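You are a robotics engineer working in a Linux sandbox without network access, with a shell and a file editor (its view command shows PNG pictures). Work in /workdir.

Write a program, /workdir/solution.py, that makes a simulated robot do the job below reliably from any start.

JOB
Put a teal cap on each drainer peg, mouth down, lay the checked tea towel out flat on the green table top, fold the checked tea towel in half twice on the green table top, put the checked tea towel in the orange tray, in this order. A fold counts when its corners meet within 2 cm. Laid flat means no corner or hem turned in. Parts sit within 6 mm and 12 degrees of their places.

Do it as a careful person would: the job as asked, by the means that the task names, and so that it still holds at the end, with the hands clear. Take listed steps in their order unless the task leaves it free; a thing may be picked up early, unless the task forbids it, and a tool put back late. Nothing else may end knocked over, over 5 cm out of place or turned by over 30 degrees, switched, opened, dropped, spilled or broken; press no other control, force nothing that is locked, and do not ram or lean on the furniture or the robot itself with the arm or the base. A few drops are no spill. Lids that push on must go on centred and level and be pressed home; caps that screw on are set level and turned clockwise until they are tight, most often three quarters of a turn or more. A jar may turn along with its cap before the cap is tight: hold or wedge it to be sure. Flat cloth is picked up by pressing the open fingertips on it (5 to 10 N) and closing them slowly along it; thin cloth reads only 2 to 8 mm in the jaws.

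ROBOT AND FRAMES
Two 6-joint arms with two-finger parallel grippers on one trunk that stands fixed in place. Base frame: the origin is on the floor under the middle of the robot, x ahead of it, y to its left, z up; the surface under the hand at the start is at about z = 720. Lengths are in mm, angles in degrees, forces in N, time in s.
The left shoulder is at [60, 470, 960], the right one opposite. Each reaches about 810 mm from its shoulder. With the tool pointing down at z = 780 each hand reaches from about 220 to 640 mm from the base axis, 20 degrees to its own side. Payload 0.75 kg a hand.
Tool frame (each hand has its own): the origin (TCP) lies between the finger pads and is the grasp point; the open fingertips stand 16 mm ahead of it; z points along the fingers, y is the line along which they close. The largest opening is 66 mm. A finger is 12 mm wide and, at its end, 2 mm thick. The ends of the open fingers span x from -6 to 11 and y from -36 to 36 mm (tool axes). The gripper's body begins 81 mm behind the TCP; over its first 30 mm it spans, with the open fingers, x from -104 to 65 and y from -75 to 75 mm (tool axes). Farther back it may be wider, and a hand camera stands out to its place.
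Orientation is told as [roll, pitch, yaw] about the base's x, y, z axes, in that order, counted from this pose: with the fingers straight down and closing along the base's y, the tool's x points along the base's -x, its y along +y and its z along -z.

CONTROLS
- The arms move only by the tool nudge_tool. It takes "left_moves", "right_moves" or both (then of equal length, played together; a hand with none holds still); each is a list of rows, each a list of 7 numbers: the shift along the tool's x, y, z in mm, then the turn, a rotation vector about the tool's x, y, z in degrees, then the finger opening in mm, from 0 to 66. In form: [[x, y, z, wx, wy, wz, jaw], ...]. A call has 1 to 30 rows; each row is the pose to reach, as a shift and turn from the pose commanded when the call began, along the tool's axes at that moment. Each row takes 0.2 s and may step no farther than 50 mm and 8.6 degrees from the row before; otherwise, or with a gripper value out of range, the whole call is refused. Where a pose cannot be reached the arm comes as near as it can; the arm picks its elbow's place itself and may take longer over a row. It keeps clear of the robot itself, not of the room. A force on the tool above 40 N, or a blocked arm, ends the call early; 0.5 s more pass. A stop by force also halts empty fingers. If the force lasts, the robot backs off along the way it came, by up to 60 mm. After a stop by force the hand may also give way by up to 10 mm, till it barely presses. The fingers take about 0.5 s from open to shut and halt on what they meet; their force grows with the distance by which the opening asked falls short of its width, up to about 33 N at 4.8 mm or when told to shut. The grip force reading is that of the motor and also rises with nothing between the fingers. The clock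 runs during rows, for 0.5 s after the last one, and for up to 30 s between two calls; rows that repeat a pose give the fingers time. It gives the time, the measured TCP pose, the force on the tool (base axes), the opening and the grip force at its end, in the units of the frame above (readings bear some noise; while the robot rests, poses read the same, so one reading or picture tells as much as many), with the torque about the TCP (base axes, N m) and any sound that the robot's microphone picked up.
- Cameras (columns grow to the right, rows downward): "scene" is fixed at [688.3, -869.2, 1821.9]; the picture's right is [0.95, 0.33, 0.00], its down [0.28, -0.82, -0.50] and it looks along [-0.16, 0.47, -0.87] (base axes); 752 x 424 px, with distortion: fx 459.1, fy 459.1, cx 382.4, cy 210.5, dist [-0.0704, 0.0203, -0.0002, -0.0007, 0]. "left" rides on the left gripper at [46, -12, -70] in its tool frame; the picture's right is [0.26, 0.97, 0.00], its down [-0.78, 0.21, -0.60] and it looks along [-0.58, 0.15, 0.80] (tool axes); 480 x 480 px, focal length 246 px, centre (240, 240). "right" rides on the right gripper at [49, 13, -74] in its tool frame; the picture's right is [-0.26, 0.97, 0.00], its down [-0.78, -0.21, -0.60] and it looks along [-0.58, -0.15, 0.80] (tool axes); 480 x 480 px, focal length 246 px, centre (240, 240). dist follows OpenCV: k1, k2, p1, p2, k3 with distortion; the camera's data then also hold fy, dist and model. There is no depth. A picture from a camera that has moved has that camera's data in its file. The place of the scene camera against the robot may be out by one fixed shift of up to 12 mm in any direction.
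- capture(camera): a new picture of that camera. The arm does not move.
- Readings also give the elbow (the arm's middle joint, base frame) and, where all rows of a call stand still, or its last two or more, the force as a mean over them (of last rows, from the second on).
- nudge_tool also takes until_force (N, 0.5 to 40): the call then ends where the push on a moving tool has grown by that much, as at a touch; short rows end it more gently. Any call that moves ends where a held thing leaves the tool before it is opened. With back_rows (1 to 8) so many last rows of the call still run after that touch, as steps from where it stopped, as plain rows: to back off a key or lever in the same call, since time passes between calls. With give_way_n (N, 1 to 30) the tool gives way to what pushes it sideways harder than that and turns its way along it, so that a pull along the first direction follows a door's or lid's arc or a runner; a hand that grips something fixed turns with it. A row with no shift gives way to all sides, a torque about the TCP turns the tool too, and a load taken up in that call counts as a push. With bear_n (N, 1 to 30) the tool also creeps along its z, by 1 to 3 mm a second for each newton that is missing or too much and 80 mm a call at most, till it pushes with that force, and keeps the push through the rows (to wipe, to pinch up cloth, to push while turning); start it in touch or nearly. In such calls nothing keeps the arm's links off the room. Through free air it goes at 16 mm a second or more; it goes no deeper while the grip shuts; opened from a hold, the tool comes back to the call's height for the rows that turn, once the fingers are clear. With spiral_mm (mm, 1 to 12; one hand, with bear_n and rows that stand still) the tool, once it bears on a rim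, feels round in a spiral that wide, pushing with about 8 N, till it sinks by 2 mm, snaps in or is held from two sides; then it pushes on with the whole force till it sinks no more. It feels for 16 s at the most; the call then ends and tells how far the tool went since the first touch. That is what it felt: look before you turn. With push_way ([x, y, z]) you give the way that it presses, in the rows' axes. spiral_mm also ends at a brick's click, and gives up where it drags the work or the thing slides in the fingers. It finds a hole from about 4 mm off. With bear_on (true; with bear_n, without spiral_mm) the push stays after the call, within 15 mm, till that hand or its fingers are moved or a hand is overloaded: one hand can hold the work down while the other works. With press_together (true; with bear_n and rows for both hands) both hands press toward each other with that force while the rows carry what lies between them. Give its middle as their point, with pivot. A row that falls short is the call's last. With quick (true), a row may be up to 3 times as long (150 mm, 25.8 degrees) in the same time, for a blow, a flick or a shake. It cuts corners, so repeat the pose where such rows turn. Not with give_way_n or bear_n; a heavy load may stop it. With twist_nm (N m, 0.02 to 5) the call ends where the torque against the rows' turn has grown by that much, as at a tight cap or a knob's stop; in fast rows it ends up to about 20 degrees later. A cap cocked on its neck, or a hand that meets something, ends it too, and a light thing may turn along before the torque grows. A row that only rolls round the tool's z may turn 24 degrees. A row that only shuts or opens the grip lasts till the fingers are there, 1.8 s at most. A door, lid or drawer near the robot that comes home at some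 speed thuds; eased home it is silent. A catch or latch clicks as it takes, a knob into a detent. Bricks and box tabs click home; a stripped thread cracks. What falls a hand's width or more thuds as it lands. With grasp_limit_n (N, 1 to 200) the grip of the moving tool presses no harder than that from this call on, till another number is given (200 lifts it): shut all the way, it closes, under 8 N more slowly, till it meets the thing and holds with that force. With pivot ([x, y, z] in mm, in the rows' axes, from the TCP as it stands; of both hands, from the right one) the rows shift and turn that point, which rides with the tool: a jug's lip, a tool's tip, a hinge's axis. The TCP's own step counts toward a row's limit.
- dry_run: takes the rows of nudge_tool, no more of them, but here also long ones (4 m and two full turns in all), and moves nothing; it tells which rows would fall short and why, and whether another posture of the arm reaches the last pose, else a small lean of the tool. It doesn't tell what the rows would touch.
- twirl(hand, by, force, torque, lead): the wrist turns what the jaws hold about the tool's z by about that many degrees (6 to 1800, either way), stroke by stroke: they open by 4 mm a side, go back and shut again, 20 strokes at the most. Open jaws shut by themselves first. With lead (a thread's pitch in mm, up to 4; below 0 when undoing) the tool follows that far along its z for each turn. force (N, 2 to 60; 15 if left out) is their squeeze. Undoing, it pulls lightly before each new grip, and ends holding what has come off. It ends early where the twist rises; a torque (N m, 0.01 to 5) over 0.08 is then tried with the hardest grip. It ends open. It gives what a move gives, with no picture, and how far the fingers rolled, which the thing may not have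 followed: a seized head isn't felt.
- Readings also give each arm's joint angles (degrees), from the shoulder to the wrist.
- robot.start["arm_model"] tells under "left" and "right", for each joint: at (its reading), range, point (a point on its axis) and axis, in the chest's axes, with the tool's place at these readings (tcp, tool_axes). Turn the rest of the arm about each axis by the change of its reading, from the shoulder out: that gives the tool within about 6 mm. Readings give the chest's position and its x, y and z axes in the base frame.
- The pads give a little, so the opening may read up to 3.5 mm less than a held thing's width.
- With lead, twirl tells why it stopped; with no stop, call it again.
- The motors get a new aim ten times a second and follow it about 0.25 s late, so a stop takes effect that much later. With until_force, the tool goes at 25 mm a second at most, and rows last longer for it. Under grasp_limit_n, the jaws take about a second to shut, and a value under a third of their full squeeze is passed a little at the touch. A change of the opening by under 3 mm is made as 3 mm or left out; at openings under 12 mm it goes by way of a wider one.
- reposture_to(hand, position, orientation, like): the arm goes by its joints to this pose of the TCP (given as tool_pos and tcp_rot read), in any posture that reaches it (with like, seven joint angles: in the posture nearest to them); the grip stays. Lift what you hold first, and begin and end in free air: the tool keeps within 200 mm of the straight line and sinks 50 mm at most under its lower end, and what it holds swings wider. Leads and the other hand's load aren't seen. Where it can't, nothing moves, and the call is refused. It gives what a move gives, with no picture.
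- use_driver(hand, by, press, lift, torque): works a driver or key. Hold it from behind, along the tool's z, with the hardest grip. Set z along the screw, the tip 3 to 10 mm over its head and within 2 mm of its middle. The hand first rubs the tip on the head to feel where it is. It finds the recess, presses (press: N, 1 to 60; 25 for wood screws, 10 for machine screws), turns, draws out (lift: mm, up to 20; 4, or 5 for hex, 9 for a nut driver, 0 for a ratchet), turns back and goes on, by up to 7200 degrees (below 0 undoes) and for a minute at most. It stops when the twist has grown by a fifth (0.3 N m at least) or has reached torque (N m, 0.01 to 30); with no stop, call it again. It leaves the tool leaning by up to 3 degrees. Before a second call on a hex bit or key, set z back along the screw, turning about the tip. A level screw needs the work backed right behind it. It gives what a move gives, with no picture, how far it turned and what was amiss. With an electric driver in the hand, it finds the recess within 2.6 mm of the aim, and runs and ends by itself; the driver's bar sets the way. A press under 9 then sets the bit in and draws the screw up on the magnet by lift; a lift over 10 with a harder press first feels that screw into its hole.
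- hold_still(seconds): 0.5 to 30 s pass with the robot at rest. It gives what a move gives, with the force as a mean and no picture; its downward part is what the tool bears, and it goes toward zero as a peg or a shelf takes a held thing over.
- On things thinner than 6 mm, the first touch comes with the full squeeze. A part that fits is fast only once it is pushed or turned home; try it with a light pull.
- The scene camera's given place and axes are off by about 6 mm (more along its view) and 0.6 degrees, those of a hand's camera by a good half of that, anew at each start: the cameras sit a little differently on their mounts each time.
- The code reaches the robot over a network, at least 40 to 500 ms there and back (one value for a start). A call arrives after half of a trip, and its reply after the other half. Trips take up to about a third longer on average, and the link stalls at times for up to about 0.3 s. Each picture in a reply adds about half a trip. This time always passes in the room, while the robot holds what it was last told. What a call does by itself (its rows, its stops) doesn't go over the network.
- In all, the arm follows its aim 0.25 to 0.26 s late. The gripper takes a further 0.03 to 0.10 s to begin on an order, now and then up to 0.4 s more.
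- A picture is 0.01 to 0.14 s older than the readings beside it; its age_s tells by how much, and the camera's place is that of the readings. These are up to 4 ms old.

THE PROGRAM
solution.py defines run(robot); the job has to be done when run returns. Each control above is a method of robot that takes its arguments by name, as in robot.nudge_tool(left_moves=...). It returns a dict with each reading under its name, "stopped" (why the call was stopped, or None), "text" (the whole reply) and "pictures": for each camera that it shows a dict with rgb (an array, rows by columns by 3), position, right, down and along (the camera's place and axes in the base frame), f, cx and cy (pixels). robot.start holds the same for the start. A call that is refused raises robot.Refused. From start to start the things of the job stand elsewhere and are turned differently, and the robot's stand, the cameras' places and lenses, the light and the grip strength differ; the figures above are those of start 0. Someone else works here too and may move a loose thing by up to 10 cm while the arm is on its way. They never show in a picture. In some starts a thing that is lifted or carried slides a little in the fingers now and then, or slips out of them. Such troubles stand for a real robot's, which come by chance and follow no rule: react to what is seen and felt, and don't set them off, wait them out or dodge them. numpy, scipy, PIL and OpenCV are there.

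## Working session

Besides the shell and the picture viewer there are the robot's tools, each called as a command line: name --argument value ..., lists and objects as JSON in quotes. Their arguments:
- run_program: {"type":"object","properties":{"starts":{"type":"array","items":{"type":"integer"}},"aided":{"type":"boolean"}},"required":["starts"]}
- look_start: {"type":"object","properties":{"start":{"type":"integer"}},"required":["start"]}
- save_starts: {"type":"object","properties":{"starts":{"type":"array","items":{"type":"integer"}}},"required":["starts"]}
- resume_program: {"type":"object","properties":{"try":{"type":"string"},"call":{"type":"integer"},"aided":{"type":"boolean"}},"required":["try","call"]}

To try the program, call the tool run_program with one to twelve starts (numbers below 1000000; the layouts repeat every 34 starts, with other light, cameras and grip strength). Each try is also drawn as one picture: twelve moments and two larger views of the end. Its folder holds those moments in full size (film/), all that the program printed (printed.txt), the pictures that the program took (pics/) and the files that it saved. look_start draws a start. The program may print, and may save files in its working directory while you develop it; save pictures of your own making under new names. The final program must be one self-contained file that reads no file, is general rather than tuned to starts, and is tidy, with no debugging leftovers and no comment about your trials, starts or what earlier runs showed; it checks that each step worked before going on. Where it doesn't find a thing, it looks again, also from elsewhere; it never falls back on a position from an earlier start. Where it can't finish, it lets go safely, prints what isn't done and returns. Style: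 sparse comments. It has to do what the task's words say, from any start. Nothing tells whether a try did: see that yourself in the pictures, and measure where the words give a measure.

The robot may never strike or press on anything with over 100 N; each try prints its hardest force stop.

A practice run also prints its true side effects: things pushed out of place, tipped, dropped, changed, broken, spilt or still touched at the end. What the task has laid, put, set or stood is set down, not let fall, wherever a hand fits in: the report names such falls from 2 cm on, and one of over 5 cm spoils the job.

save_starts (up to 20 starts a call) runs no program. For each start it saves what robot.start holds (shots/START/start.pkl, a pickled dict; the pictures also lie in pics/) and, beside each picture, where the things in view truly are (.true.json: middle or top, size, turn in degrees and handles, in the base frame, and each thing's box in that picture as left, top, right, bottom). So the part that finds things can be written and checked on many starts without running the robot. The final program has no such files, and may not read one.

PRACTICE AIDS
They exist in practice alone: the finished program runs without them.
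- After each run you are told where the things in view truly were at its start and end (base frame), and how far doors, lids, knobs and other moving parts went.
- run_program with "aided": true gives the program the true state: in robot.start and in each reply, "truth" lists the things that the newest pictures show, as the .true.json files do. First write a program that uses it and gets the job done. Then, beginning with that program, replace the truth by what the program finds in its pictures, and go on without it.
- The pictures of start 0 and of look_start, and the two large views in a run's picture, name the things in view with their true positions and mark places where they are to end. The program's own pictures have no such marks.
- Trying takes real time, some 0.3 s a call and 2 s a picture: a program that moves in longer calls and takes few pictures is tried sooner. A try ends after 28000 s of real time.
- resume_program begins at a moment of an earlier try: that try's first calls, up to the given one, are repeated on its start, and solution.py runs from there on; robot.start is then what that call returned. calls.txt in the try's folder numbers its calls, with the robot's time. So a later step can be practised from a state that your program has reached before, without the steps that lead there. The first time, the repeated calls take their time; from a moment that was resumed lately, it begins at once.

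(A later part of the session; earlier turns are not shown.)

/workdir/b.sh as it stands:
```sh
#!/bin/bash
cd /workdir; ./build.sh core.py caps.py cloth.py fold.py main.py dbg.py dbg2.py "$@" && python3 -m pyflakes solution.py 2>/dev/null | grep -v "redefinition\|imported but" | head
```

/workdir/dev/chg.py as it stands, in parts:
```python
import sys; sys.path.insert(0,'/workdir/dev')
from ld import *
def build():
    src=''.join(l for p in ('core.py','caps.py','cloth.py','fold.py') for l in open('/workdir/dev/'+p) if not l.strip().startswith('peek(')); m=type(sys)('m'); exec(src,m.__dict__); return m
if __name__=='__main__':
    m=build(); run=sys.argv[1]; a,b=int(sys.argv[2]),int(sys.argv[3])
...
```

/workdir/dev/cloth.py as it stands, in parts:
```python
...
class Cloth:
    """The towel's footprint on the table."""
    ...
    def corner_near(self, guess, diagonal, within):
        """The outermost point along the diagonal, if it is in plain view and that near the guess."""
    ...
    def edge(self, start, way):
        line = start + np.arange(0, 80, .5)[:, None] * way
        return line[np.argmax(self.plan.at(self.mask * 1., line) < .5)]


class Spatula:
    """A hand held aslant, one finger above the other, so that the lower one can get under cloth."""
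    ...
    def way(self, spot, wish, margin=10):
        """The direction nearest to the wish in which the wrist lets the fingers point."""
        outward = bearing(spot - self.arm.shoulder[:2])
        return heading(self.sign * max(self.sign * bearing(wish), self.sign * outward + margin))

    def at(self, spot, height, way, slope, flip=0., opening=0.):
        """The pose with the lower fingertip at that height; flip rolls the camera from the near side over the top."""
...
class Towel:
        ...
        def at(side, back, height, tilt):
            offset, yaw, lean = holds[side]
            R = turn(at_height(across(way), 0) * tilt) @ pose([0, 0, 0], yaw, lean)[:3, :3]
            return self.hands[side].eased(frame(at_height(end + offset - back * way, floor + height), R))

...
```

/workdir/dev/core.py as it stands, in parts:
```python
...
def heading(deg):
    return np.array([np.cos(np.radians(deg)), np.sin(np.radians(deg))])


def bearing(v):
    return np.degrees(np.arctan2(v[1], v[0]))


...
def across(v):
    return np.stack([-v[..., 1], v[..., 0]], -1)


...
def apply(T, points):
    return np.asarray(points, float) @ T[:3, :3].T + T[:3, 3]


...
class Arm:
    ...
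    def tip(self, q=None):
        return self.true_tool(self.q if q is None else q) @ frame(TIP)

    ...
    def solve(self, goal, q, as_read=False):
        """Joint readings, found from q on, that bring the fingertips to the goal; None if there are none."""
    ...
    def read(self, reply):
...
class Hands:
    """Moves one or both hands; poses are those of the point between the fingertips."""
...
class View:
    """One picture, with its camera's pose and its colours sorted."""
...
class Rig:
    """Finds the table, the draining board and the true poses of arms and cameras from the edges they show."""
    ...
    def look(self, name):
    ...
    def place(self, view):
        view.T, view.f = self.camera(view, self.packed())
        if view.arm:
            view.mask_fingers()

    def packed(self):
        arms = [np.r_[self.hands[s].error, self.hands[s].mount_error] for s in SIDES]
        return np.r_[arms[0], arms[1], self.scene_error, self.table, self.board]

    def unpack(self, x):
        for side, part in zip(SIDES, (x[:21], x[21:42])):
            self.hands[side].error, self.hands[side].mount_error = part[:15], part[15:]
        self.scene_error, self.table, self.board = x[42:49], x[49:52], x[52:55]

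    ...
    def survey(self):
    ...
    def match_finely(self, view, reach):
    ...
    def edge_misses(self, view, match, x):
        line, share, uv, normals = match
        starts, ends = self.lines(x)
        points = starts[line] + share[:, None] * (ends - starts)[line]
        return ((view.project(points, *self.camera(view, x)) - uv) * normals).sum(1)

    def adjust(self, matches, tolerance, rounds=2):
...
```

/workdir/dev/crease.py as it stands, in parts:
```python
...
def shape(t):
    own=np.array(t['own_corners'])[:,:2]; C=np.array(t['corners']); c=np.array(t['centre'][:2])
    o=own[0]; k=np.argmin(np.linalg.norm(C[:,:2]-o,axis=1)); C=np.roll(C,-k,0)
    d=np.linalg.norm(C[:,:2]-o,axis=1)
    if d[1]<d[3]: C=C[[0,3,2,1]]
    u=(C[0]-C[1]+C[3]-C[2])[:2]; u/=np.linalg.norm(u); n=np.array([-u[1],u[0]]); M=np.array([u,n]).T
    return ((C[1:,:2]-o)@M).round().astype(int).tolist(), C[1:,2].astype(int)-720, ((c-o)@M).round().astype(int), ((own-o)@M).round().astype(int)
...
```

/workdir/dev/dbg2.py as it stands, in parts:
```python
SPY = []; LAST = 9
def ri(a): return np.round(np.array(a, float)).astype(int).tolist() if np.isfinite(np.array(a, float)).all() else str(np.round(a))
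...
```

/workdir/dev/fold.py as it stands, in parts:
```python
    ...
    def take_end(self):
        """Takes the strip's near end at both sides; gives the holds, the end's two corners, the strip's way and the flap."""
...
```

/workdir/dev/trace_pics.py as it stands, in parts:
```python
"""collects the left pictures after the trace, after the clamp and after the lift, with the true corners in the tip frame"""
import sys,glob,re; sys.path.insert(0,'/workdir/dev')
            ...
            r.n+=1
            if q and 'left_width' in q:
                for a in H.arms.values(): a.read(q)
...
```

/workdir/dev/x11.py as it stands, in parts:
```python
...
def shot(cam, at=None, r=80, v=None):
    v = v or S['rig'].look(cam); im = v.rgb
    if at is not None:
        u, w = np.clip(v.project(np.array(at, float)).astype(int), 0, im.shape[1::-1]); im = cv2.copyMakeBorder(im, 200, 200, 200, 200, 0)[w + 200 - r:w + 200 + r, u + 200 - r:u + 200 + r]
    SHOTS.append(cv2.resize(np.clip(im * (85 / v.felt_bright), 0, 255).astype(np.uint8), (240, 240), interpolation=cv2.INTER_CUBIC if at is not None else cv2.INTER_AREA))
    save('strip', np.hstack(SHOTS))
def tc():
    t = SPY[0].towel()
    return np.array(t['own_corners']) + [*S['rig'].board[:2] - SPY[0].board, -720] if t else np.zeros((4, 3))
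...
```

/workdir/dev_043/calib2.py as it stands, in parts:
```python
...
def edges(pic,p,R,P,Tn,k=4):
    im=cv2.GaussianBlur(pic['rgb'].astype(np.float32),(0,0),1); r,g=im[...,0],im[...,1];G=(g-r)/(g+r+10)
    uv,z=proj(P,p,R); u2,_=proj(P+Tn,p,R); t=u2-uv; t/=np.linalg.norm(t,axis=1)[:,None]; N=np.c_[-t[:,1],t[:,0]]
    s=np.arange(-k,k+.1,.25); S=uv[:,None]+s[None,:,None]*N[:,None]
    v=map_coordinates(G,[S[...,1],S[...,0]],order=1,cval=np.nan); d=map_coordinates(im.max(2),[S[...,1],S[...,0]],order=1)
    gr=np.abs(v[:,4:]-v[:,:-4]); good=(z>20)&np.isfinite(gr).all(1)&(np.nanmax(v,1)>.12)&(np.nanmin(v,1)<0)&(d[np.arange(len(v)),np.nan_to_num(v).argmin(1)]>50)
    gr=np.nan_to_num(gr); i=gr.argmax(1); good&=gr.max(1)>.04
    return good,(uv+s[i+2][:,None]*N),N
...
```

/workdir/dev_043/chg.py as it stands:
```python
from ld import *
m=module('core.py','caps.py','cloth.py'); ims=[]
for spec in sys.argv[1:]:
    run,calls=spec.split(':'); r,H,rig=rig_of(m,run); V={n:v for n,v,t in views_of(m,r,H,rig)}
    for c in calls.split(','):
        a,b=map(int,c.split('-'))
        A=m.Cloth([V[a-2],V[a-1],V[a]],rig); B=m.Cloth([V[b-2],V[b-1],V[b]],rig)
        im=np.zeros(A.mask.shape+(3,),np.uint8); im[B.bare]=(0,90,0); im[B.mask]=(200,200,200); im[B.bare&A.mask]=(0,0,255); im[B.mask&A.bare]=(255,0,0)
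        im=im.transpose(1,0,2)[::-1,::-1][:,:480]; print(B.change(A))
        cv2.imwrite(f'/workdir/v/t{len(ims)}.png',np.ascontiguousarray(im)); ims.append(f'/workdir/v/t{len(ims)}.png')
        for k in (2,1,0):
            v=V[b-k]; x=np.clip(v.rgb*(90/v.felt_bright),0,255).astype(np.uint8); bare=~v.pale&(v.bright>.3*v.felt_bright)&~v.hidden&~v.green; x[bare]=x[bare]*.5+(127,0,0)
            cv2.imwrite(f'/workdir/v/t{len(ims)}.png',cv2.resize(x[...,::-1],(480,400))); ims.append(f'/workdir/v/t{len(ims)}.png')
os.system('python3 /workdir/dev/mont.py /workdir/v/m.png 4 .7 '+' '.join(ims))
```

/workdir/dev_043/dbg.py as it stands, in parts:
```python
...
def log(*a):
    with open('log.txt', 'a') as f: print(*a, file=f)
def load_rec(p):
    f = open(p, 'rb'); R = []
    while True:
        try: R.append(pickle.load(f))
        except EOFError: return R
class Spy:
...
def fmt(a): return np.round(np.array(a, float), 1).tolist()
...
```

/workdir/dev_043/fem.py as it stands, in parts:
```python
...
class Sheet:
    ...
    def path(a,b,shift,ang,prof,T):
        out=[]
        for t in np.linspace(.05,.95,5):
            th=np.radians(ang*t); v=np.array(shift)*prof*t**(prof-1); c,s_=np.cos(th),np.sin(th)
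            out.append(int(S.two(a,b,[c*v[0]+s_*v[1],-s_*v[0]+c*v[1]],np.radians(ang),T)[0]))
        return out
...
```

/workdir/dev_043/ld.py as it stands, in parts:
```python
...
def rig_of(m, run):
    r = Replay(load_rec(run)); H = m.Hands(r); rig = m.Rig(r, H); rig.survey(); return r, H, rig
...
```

View /workdir/v/m.png

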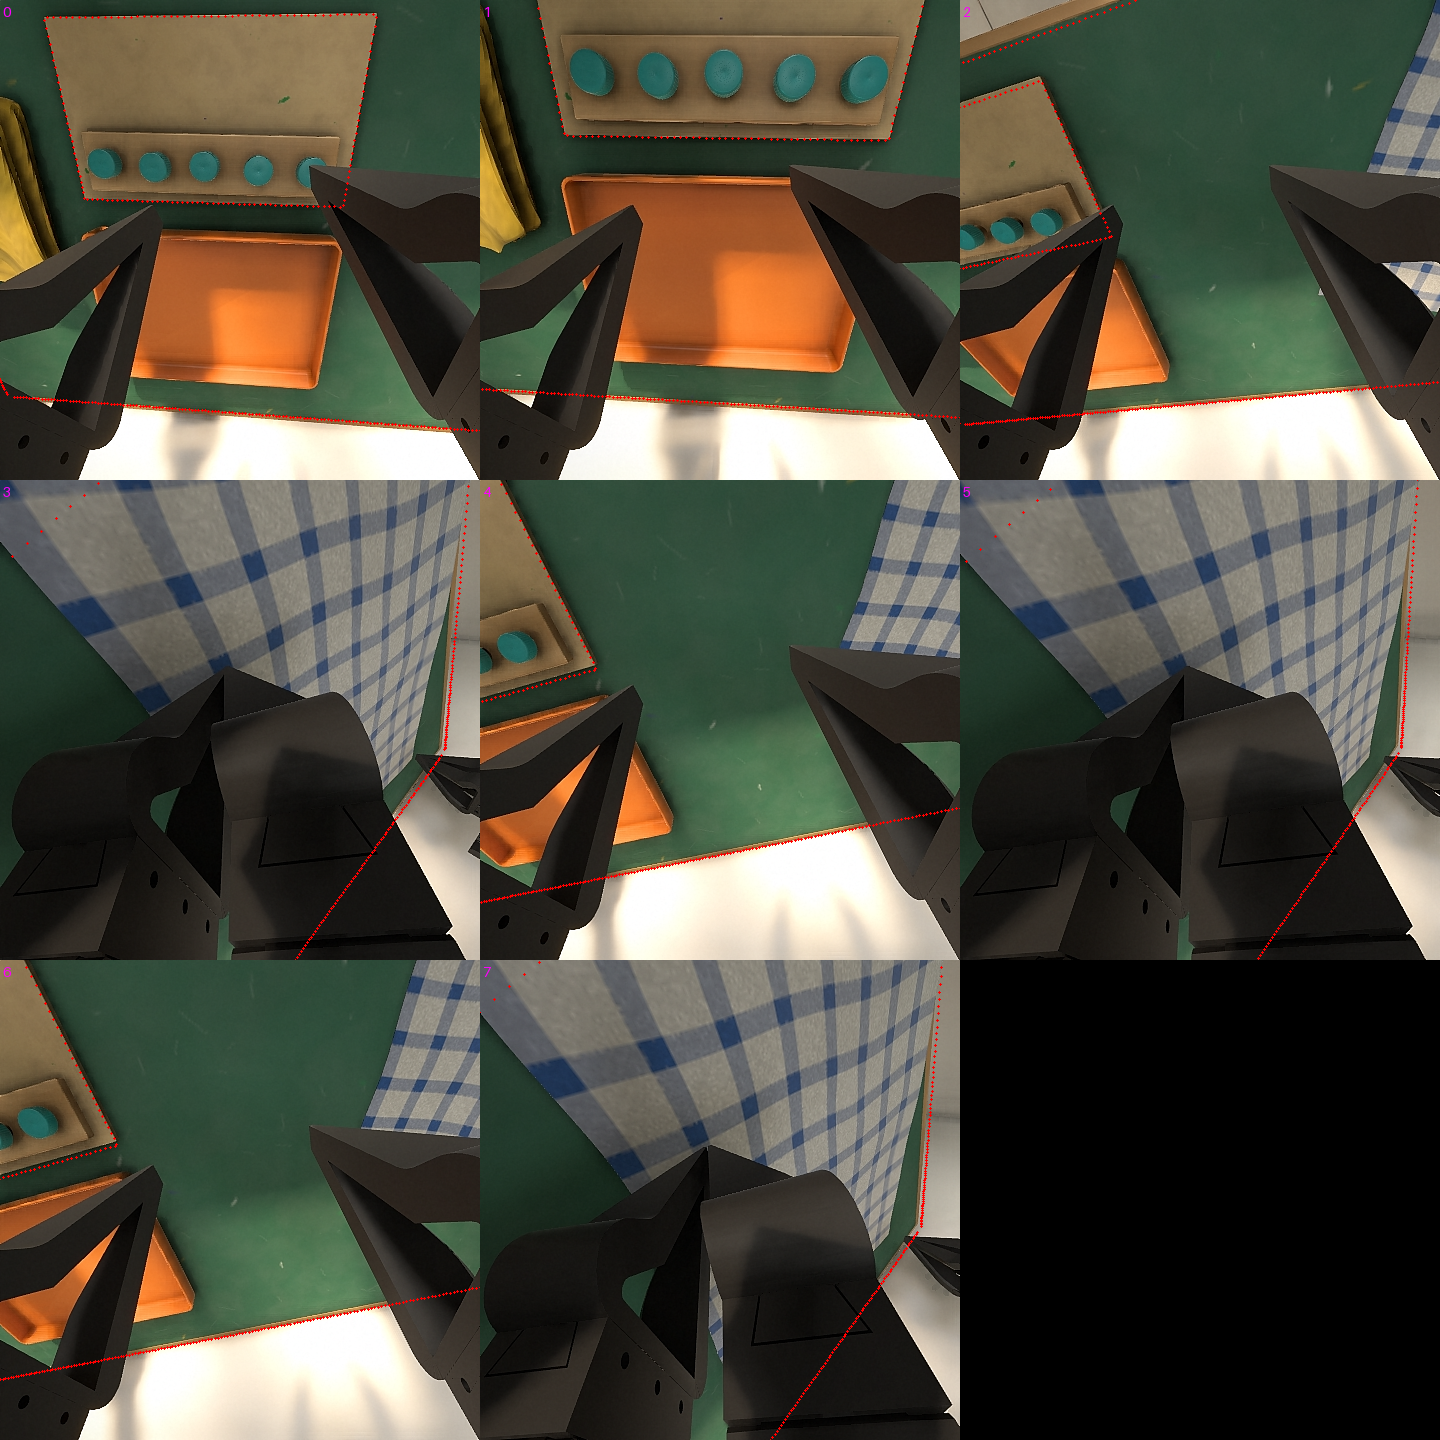

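```bash
cd /workdir && export OMP_NUM_THREADS=1 && ls -d runs/06[0-38]_start* | wc -l; ls -la runs/068_start260/rec.pkl; cat > dev/posefit2.py <<'E'
"""collects hand views with their edge matches, for calibration studies"""
import sys; sys.path.insert(0,'/workdir/dev')
from chg import *
m=build(); np.set_printoptions(precision=1,suppress=True,linewidth=200)
for d in sys.argv[1:]:
    run=d.rstrip('/').split('/')[-1]; r,H,rig=rig_of(m,run); n0=r.n
    out=[]; W=[(0,v) for v in rig.views]; last={}
    while r.n+1<len(r.R):
        name,kw,q=r.R[r.n+1]
        if name=='capture' and kw['camera']!='scene':
            a=H[kw['camera']]
            if all(np.abs(a.q-v.q).max()>7 for n,v in W if v.name==a.side): W.append((r.n+1,rig.look(kw['camera']))); continue
        r.n+=1
        if 'left_width' in q:
            for a in H.arms.values(): a.read(q)
    E={'left':[],'right':[]}
    for n,v in W:
        mt=rig.match_finely(v,8); e=rig.edge_misses(v,mt,rig.packed())
        if n and len(e)>10: E[v.name].append(np.median(np.abs(e)))
        for k in 'rgb smooth verdant cool bright green teal orange wood pale blue hidden'.split(): delattr(v,k)
        out.append((n,v.__dict__|{'arm':None},mt))
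    fe={s:(rig.finger_edges[s][0].__dict__|{'arm':None},*rig.finger_edges[s][1:]) for s in rig.finger_edges}
    pickle.dump((out,fe,rig.packed(),{k:v for k,v in r.R[0][2].items() if k!='pictures'}),open('/workdir/runs/%s/edges.pkl'%run,'wb'))
    print(run,*['%s n%d med %.1f p90 %.1f'%(s,len(e),np.median(e),np.percentile(e,90)) for s,e in E.items()],flush=True)
E
(python3 dev/posefit2.py runs/070_start308 runs/068_start26[0-5] > /tmp/a.txt 2>&1 &) ; python3 dev/posefit2.py runs/068_start26[6-9] runs/068_start27*; sleep 15; cat /tmp/a.txt
```

```text
60
-rw-r--r-- 1 agent agent 89876344 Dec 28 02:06 runs/068_start260/rec.pkl
068_start266 left n13 med 0.5 p90 5.2 right n28 med 0.4 p90 1.1
068_start267 left n12 med 0.6 p90 2.5 right n27 med 1.3 p90 5.8
068_start268 left n14 med 1.1 p90 4.0 right n28 med 0.7 p90 1.6
068_start269 left n11 med 0.3 p90 1.0 right n27 med 0.5 p90 1.4
068_start270 left n12 med 0.5 p90 3.0 right n28 med 0.5 p90 2.4
068_start271 left n10 med 0.6 p90 2.5 right n26 med 0.5 p90 1.5
070_start308 left n3 med 0.5 p90 2.9 right n18 med 1.7 p90 4.6
068_start260 left n9 med 0.5 p90 2.7 right n27 med 0.8 p90 2.0
068_start261 left n10 med 0.5 p90 3.0 right n29 med 0.5 p90 0.8
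068_start262 left n13 med 0.5 p90 4.4 right n31 med 0.8 p90 2.0
068_start263 left n10 med 0.4 p90 2.3 right n27 med 0.8 p90 1.7
068_start264 left n11 med 0.5 p90 2.2 right n28 med 0.5 p90 1.2
068_start265 left n14 med 0.4 p90 0.9 right n27 med 0.8 p90 1.4
```

```bash
cd /workdir && export OMP_NUM_THREADS=1 && cat > dev/posefit3.py <<'E'
import sys; sys.path.insert(0,'/workdir/dev')
from chg import *
m=build(); np.set_printoptions(precision=1,suppress=True,linewidth=200)
def load(run):
    out,fe,x,start=pickle.load(open('/workdir/runs/%s/edges.pkl'%run,'rb'))
    H=m.Hands(type('R',(),{'start':start})); rig=m.Rig(None,H); rig.unpack(x)
    def mk(d):
        v=m.View.__new__(m.View); v.__dict__.update(d); v.arm=H.arms.get(v.name)
        if v.arm and v.arm.mount is None: v.arm.mount=v.mount
        return v
    W=[(n,mk(d),mt) for n,d,mt in out]; rig.finger_edges={s:(mk(f[0]),*f[1:]) for s,f in fe.items()}
    rig.place=lambda v:None
    return H,rig,W
def res(rig,W,side): return np.array([np.median(np.abs(rig.edge_misses(v,mt,rig.packed()))) for n,v,mt in W if v.name==side and len(mt[0])>10])
if __name__=='__main__':
  for run in sys.argv[1:]:
    H,rig,W=load(run); print(run)
    qs={'right':np.array([62,48,75,-80,70,80.]),'left':np.array([-50,40,80,70,70,-80.])}
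    T0={s:H[s].tip(q) for s,q in qs.items()}
    for s in m.SIDES: print(' ',s,H[s].error,res(rig,W,s))
    rig.views=[v for n,v,mt in W]; rig.adjust([mt for n,v,mt in W],1.,5)
    for s in m.SIDES: print(' >',s,H[s].error,res(rig,W,s),H[s].tip(qs[s])[:3,3]-T0[s][:3,3])
E
python3 dev/posefit3.py 070_start308 068_start267 068_start262 068_start266
```

```text
070_start308
  left [ 0.6 -0.1  0.  -3.4 -1.1 -1.1 -2.1  0.1  0.9 -0.  -0.1 -0.2  0.1  0.   0. ] [0.2 0.  0.2 0.2 0.  0.  0.3 3.5 0.5]
  right [ 0.2 -0.  -0.4  0.3  0.7  2.3  2.2 -0.1  0.9 -0.2 -0.2  0.   0.2  0.2  0.1] [0.2 0.2 0.2 0.1 0.2 1.  4.  3.5 0.8 2.  4.5 0.5 1.5 0.5 1.5 1.3 1.5 3.2 4.8 0.8 4.2 7.5 4. ]
 > left [ 0.7 -0.   0.2 -3.3 -1.3 -0.8 -2.1 -1.1  2.2 -0.  -0.2 -0.2  0.1 -0.  -0. ] [0.1 0.1 0.1 0.2 0.2 0.2 0.1 0.1 0.2] [ 0.8 -2.7 -0.5]
 > right [-0.1  0.1 -0.2  0.1  1.   1.9  1.9  1.1  0.3 -0.1 -0.1 -0.  -0.  -0.   0.3] [0.2 0.2 0.2 0.2 0.4 0.1 0.2 0.2 0.1 0.6 0.5 0.1 0.3 0.2 0.2 0.2 0.1 0.4 0.5 0.3 0.2 0.1 0.2] [ 2.2 -1.3  4.1]
068_start267
  left [-0.6 -0.1 -0.   1.5  1.4 -2.3  2.1 -0.4  1.5 -0.2  0.2  0.2 -0.   0.   0. ] [0.  0.  0.2 0.2 0.  0.  0.2 1.8 0.  1.  0.3 0.3 0.2 7.3 2.6 1.  1.  0.3]
  right [ 0.8  0.   0.1 -4.  -0.7 -1.4 -3.2  1.1  0.1 -0.1  0.1  0.3  0.  -0.2 -0. ] [0.  0.  0.2 0.2 0.2 0.8 2.7 4.8 1.1 2.2 0.7 2.3 0.2 0.5 0.6 0.5 2.3 1.8 1.  1.5 3.  7.3 0.7 5.3 4.  6.5 1.3 7.  0.2 0.8 0.7 0.5]
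 > left [-0.6 -0.5  0.4  1.7  1.6 -2.2  2.9 -0.2  0.3 -0.   0.1  0.2  0.1 -0.1  0. ] [0.2 0.4 0.3 0.3 0.2 0.2 0.3 0.3 0.1 0.6 0.1 0.2 0.2 0.3 0.6 0.1 0.4 0.2] [ 0.6 -0.7  3.3]
 > right [ 1.1  0.1 -0.2 -4.  -0.3 -1.  -4.1  0.8 -2.  -0.1  0.   0.3 -0.1 -0.2  0.2] [0.5 0.2 0.2 0.3 1.2 0.2 0.2 0.2 0.3 0.5 0.5 0.5 0.5 0.4 0.7 0.7 0.6 0.2 0.2 1.  0.2 0.9 0.3 0.2 1.6 0.9 0.7 0.7 0.2 0.2 0.1 0.3] [-2.7  2.2  2.8]
068_start262
  left [-0.5 -0.3  0.2  3.1 -1.6  2.  -1.1  2.   2.3 -0.3  0.1  0.2  0.1  0.1  0. ] [0.2 0.3 0.3 0.3 0.5 1.6 0.2 0.5 0.3 1.  0.2 0.3 5.5 4.8 2.2 2.8 0.5]
  right [ 0.   0.   0.3 -2.   1.9 -1.3  1.6 -1.6  0.4 -0.1 -0.1  0.  -0.   0.1  0. ] [0.2 0.2 0.  0.2 0.2 0.5 1.2 1.  0.8 0.5 0.5 0.  0.2 0.3 0.5 0.5 0.5 0.8 0.8 0.5 0.7 1.7 1.  2.1 0.8 0.8 0.5 2.  6.5 0.5 0.3 1.  2.2 0.9 1.2 0.3]
 > left [-0.4 -0.5  0.4  3.5 -1.5  2.1 -0.9  2.4  0.5 -0.2 -0.2  0.1  0.1  0.1 -0.1] [0.1 0.4 0.3 0.2 0.2 0.6 0.1 0.3 0.2 0.3 0.2 0.1 0.3 0.3 0.1 0.3 0.1] [ 1.1 -0.8  2.4]
 > right [ 0.  -0.1  0.3 -2.   2.1 -1.3  1.4 -2.  -0.1 -0.1 -0.1  0.  -0.  -0.  -0. ] [0.3 0.3 0.1 0.6 0.2 0.2 0.4 0.2 0.3 0.2 0.3 0.3 0.2 0.4 0.3 0.6 0.2 0.4 0.6 0.2 0.5 0.3 0.2 0.2 0.4 0.9 0.2 0.4 0.7 0.5 0.2 0.2 0.4 0.3 1.  0.3] [-0.1 -0.6  1.1]
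068_start266
  left [-1.  -0.   0.3  3.  -0.7 -4.8  2.1  1.5  3.3 -0.2 -0.   0.3  0.1 -0.1 -0.1] [0.2 0.3 0.2 0.3 0.5 0.2 0.3 0.  0.3 0.5 0.3 0.5 0.2 5.5 7.2 4.3 1.8 1.7 0.3]
  right [ 0.4  0.  -0.5 -1.  -1.7  0.3 -1.6 -1.3 -0.7  0.2  0.1  0.1 -0.  -0.   0.4] [0.3 0.2 0.2 0.  0.5 0.2 0.2 0.5 1.  0.2 0.8 0.5 0.5 0.7 0.3 0.7 0.7 0.5 0.5 0.2 0.7 0.4 0.3 0.2 0.3 0.2 1.7 1.5 2.8 0.3 0.  0.3 0.2 0.2]
 > left [-1.  -0.2  0.1  3.3 -0.5 -4.8  2.6  1.7  1.1 -0.2 -0.1  0.3 -0.   0.1 -0.1] [0.2 0.2 0.1 0.2 0.2 0.3 0.2 0.4 0.1 0.1 0.2 0.3 0.2 0.3 0.3 0.4 0.2 0.3 0.2] [ 0.8 -0.4  2. ]
 > right [ 0.4  0.4 -0.8 -0.9 -1.9  0.1 -2.3 -1.5  0.9  0.1  0.2  0.1 -0.1  0.1  0.1] [0.3 0.2 0.4 0.2 0.1 0.4 0.1 0.3 0.4 0.3 0.7 0.4 0.2 0.5 0.2 0.5 0.7 0.2 0.3 0.2 0.2 0.3 0.1 0.5 0.3 0.3 0.3 0.1 0.3 0.5 0.2 0.2 0.2 0.2] [-0.6  0.5 -1.5]
```

```bash
cd /workdir && export OMP_NUM_THREADS=1 && cat > dev/s308.py <<'E'
import sys,json; sys.path.insert(0,'/workdir/dev')
from posefit3 import *
from PIL import Image
H2,rig2,W=load('070_start308'); rig2.views=[v for n,v,mt in W]; rig2.adjust([mt for n,v,mt in W],1.,5); new=rig2.packed()
r,H,rig=rig_of(m,'070_start308'); old=rig.packed(); a=H['right']
for k in (261,281,298,489):
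    p='/workdir/runs/069_start308/pics/%d_right'%k; pic=json.load(open(p+'.json')); pic['rgb']=np.array(Image.open(p+'.png').convert('RGB'))
    v=m.View('right',pic,a); T=v.given@np.linalg.inv(a.mount); a.q=a.solve(T,np.array([55,35,70,-40,70,30.]),True); a.width=66
    out=[]
    for x in (old,new):
        rig.unpack(x); v=m.View('right',pic,a); v.mount=a.mount; rig.place(v)
        mt=rig.match_finely(v,8); e=rig.edge_misses(v,mt,x)
        c=m.Cloth([v],rig,727,0); u=m.heading(-20); n=m.across(u); bend=c.corner_near(np.array([280,15.]),-n-u,45); crease=c.edge(bend+30*u+40*n,-n)
        out.append(crease); print(k,a.q,np.median(np.abs(e)),bend,crease)
    rig.unpack(old); sp=m.Spatula(H,'right'); way=sp.way(out[0],n,12); T=sp.at(out[0],0,way,35,0,44); q=a.solve(T,a.q)
    f=lambda:m.apply(a.tip(q),[0,-22*np.sign(T[2,1]),0]); p0=f(); rig.unpack(new); p1=f()
    print('   tip old',p0,'new',p1,'depth gained %.1f'%((p1[:2]-out[1])@way-(p0[:2]-out[0])@way),'q',q)
E
python3 dev/s308.py
```

```text
261 [56.1 23.6 99.2 21.6 37.1 38.9] 3.749999999999984 [267.4  35.6] [293.8  20.7]
261 [56.1 23.6 99.2 21.6 37.1 38.9] 1.0000000000000016 [270.4  36. ] [296.9  21.1]
   tip old [294.2  22.  722. ] new [296.8  24.3 726.1] depth gained 1.7 q [ 59.1  44.1 109.3 150.9  29.9 -77. ]
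281 [ 55.6  23.8 100.7  22.3  36.4  37.5] 4.0000000000000036 [266.9  30.8] [293.7  16.7]
281 [ 55.6  23.8 100.7  22.3  36.4  37.5] 1.4999999999999991 [268.9  31.5] [295.6  17. ]
   tip old [294.   18.1 722. ] new [296.6  20.4 726. ] depth gained 2.1 q [ 58.9  43.8 110.1 151.3  30.5 -77.5]
298 [ 55.4  23.3 100.8  22.7  36.6  36.9] 3.7500000000000187 [265.4  27.8] [292.2  13.7]
298 [ 55.4  23.3 100.8  22.7  36.6  36.9] 2.0000000000000013 [267.2  27. ] [294.4  13.9]
   tip old [292.5  15.1 722. ] new [295.1  17.4 725.9] depth gained 2.1 q [ 58.8  43.6 110.9 151.6  30.9 -77.9]
489 [ 52.5  21.7 103.9  24.7  36.4  32.5] 3.374999999999985 [273.4   8.6] [301.5  -1.6]
489 [ 52.5  21.7 103.9  24.7  36.4  32.5] 0.7499999999999811 [274.7   9. ] [303.1  -0.8]
   tip old [301.9  -0.3 722. ] new [304.4   1.9 725.8] depth gained 1.5 q [ 57.1  42.8 113.2 152.5  32.3 -79.1]
```

```bash
cd /workdir && cat > dev/x15.py <<'E'

class Dumped(BaseException): pass
old_scoop = Spatula.scoop
def scoop(self, spot, way, *a):
    w = old_scoop(self, spot, way, *a); shot(self.side); T = self.arm.tip()
    log('  scooped', w, 'spot', fmt(spot), 'way', ri(bearing(way)), 'tip', fmt(T[:3, 3]), 'corners', ri(tc()[S['i'][:2]]), 'q', ri(self.arm.q))
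    S['k'] = S.get('k', 0) + 1
    if w > 1 or S['k'] == 3: raise Dumped
    return w
Spatula.scoop = scoop
old_feel = Spatula.feel_table
def feel(self, spot, *stance):
    old_feel(self, spot, *stance); shot(self.side); log('  felt', round(self.floor - 720, 1), ri(self.arm.force))
Spatula.feel_table = feel
@guarded
def run(robot):
    R = load_rec('/workdir/runs/070_start308/rec.pkl')[:20]
    s = Spy.__new__(Spy); s.r = robot; s.start = R[0][2]; s.Refused = robot.Refused; s.n = 0; s.t = 0; s.old = R; s.truth = s.start['truth']
    s.board = next(np.array(t['centre'][:2]) for t in s.truth if t['name'] == 'draining board'); s.rec = open('rec.pkl', 'wb'); SPY.append(s)
    pickle.dump(('start', {}, s.start), s.rec)
    hands = Hands(s); rig = Rig(s, hands); rig.survey(); S['rig'] = rig
    for a in hands.arms.values(): a.read(robot.start); a.aim = a.q.copy(); a.goal = a.tip()
    towel = Towel(hands, rig); towel.middle = np.array([527, 22.])
    try: towel.take_end()
    except Dumped: pass
    print(open('log.txt').read()[-2500:])
E
./b.sh x11.py x15.py; sed -n 224,228p runs/069_start308/calls.txt
```

```text
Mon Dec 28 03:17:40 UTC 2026
224 321.8 s nudge_tool
225 323.7 s nudge_tool
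226 326.6 s nudge_tool
227 326.7 s capture
228 326.9 s capture
```

resume_program --try "069_start308" --call 226 --aided true

```text
start 308: the program ran to its end; ended at 382 s after 42 calls; force stops 0; side effects: tea towel is still touched; picture: runs/071_start308/film.png
truly, at the start (base frame, mm): teal bottle cap middle [285.0, -468.0, 734.0], turned -90.0 degrees; teal bottle cap middle [275.0, -409.0, 734.0], turned -40.0 degrees; teal bottle cap middle [285.0, -350.0, 734.0], turned 10.0 degrees; teal bottle cap middle [275.0, -291.0, 734.0], turned 60.0 degrees; teal bottle cap middle [285.0, -232.0, 734.0], turned 110.0 degrees; checked tea towel middle [403.0, 267.0, 720.0], its own corners [[173.0, 186.0, 658.0], [566.0, 47.0, 722.0], [672.0, 346.0, 721.0], [231.0, 474.0, 698.0]], 100% lying open; green table top top [498.0, -150.0, 720.0], turned -90.0 degrees; orange tray top [563.0, -350.0, 724.0], turned 0.0 degrees; cap drainer middle [370.0, -350.0, 746.0], turned 0.0 degrees; draining board middle [328.0, -350.0, 724.0], turned 0.0 degrees; orange tray middle [563.0, -350.0, 735.0], turned 0.0 degrees; folded yellow t-shirt middle [421.0, -638.0, 751.0], turned -89.0 degrees; folded yellow t-shirt middle [419.0, -635.0, 730.0], turned -91.0 degrees
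truly, at the end (base frame, mm): teal bottle cap middle [370.0, -450.0, 759.0], turned -90.0 degrees; teal bottle cap middle [369.0, -398.0, 759.0], turned -38.0 degrees; teal bottle cap middle [371.0, -349.0, 759.0], turned 11.0 degrees; teal bottle cap middle [370.0, -300.0, 759.0], turned 60.0 degrees; teal bottle cap middle [370.0, -249.0, 759.0], turned 111.0 degrees; checked tea towel middle [512.0, 20.0, 722.0], its own corners [[760.0, -12.0, 721.0], [341.0, 175.0, 723.0], [326.0, 180.0, 721.0], [747.0, -5.0, 721.0]], 53% lying open; green table top top [498.0, -150.0, 720.0], turned -90.0 degrees; orange tray top [563.0, -350.0, 724.0], turned 0.0 degrees; draining board middle [328.0, -350.0, 724.0], turned 0.0 degrees; cap drainer middle [370.0, -350.0, 746.0], turned 0.0 degrees
---- live from call 20
19 calibrate [2.1, 2.3, 2.2, 1.8, 2.2, 2.7, 2.1, 2.6, 0.9, 1.8, inf, 2.1, 1.3]
19 locate_tray [61.8, -202.1, -90.8]
23 inspect strip [544, 83, 2] 156 top 16 gaps [-15, 1] [-16, -1] len 456
FOUND None theta -25 corner [2, 2] bend [3, -156] [[0, 0, 1], [16, 1, 3]]
  felt -1.6 [-4, -6, 8]
  scoop floor -1.6 miss [-0.8, 1.1, 0.5] F [-4, -7, 5] [[-2, 4, 1], [14, 4, 3]]
  scoop floor -1.6 miss [-1.5, -1.5, -7.1] F [-1, -3, -6] [[-2, 4, 1], [14, 4, 3]]
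  scooped 0.0 spot [292.2, 20.7] way 77 tip [294.8, 36.5, 736.4] corners [[328, 184, 1], [343, 178, 3]] q [59, 45, 109, 151, 30, -78]
45 inspect strip [544, 85, 2] 155 top 16 gaps [-15, 1] [-16, -1] len 457
FOUND None theta -25 corner [3, 2] bend [6, -156] [[0, 0, 1], [16, 1, 3]]
  felt -1.8 [-5, -8, 11]
  scoop floor -1.8 miss [-0.5, 0.1, -0.0] F [-3, -7, 4] [[0, 0, 1], [16, 1, 3]]
  scoop floor -1.8 miss [-1.2, -2.9, -7.7] F [-1, -1, -6] [[0, 0, 1], [16, 1, 3]]
  scooped 1.9 spot [294.1, 25.5] way 77 tip [296.4, 40.2, 735.7] corners [[326, 182, 1], [341, 177, 3]] q [59, 45, 108, 150, 30, -77]
```

```bash
cd /workdir && python3 - <<'E'
import cv2
im=cv2.imread('runs/071_start308/strip.jpg'); print(im.shape)
import numpy as np
n=im.shape[1]//240; T=[cv2.resize(im[:,i*240:(i+1)*240],(380,380),interpolation=cv2.INTER_CUBIC) for i in range(n)]
cv2.imwrite('v/m.png',np.vstack([np.hstack(T[:4]),np.hstack(T[4:8])]))
E
grep -h "scoop floor" runs/068_start*/log.txt | awk 'NR%4==1 || NR%4==2' | cut -c1-70 | head -24
```

```text
(240, 1920, 3)
  scoop floor 2.1 miss [1.1, -2.5, -1.4] F [-4, -8, 5] [[0, 0, 1], [14
  scoop floor 2.1 miss [-3.1, -2.2, -8.6] F [1, 1, -7] [[0, 0, 1], [14
  scoop floor -0.3 miss [1.1, -0.2, 0.7] F [-4, -7, 4] [[0, 0, 1], [11
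  scoop floor -0.3 miss [-1.2, -2.7, -7.3] F [-1, -2, -6] [[0, 0, 1], 
  scoop floor -0.9 miss [0.9, -0.8, -0.1] F [-5, -6, 5] [[0, 0, 1], [1
  scoop floor -0.9 miss [-0.7, -2.4, -7.0] F [0, -2, -6] [[0, 0, 1], [
  scoop floor 1.8 miss [-2.9, 1.5, 0.8] F [-3, -5, 4] [[0, 1, 1], [13,
  scoop floor 1.8 miss [-2.5, 0.3, -5.6] F [0, -1, -6] [[0, 1, 1], [13
  scoop floor -0.3 miss [0.2, 1.1, 0.8] F [-4, -6, 4] [[-1, 2, 1], [14
  scoop floor -0.3 miss [-1.2, -1.5, -5.5] F [4, 5, -8] [[-1, 2, 1], [
  scoop floor 0.5 miss [-0.8, 0.2, -0.6] F [-4, -5, 4] [[0, 0, 1], [15
  scoop floor 0.5 miss [-1.8, -2.5, -8.2] F [-1, -2, -7] [[0, 0, 1], [
  scoop floor 2.9 miss [0.3, 0.6, 0.3] F [-4, -6, 5] [[0, 0, 1], [14, 
  scoop floor 2.9 miss [-1.1, -1.3, -7.2] F [-3, -2, -5] [[0, 0, 1], [
  scoop floor -3.0 miss [-0.3, 1.0, 1.5] F [-4, -6, 4] [[-1, 0, 1], [1
  scoop floor -3.0 miss [-1.7, -1.6, -6.7] F [-1, -1, -6] [[-1, 0, 1],
  scoop floor 0.7 miss [0.4, 1.1, 0.6] F [-3, -7, 4] [[0, 0, 1], [13, 
  scoop floor 0.7 miss [-1.9, -1.5, -7.5] F [2, 3, -6] [[0, 0, 1], [13
  scoop floor 0.7 miss [0.4, 0.4, 0.6] F [-2, -8, 4] [[0, 0, 1], [4, -
  scoop floor 0.7 miss [-1.7, -2.9, -7.0] F [0, -2, -5] [[0, 0, 1], [4
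  scoop floor 0.4 miss [0.4, 0.5, 1.4] F [-8, -8, 5] [[6, 3, 2], [-1, 
  scoop floor 0.4 miss [-1.4, -2.3, -8.9] F [7, 6, -8] [[6, 3, 2], [-1
  scoop floor 2.5 miss [0.8, 0.1, 1.6] F [-7, -7, 6] [[4, -3, 2], [-5,
  scoop floor 2.5 miss [-1.3, -2.8, -8.6] F [6, 6, -8] [[4, -3, 2], [-
```

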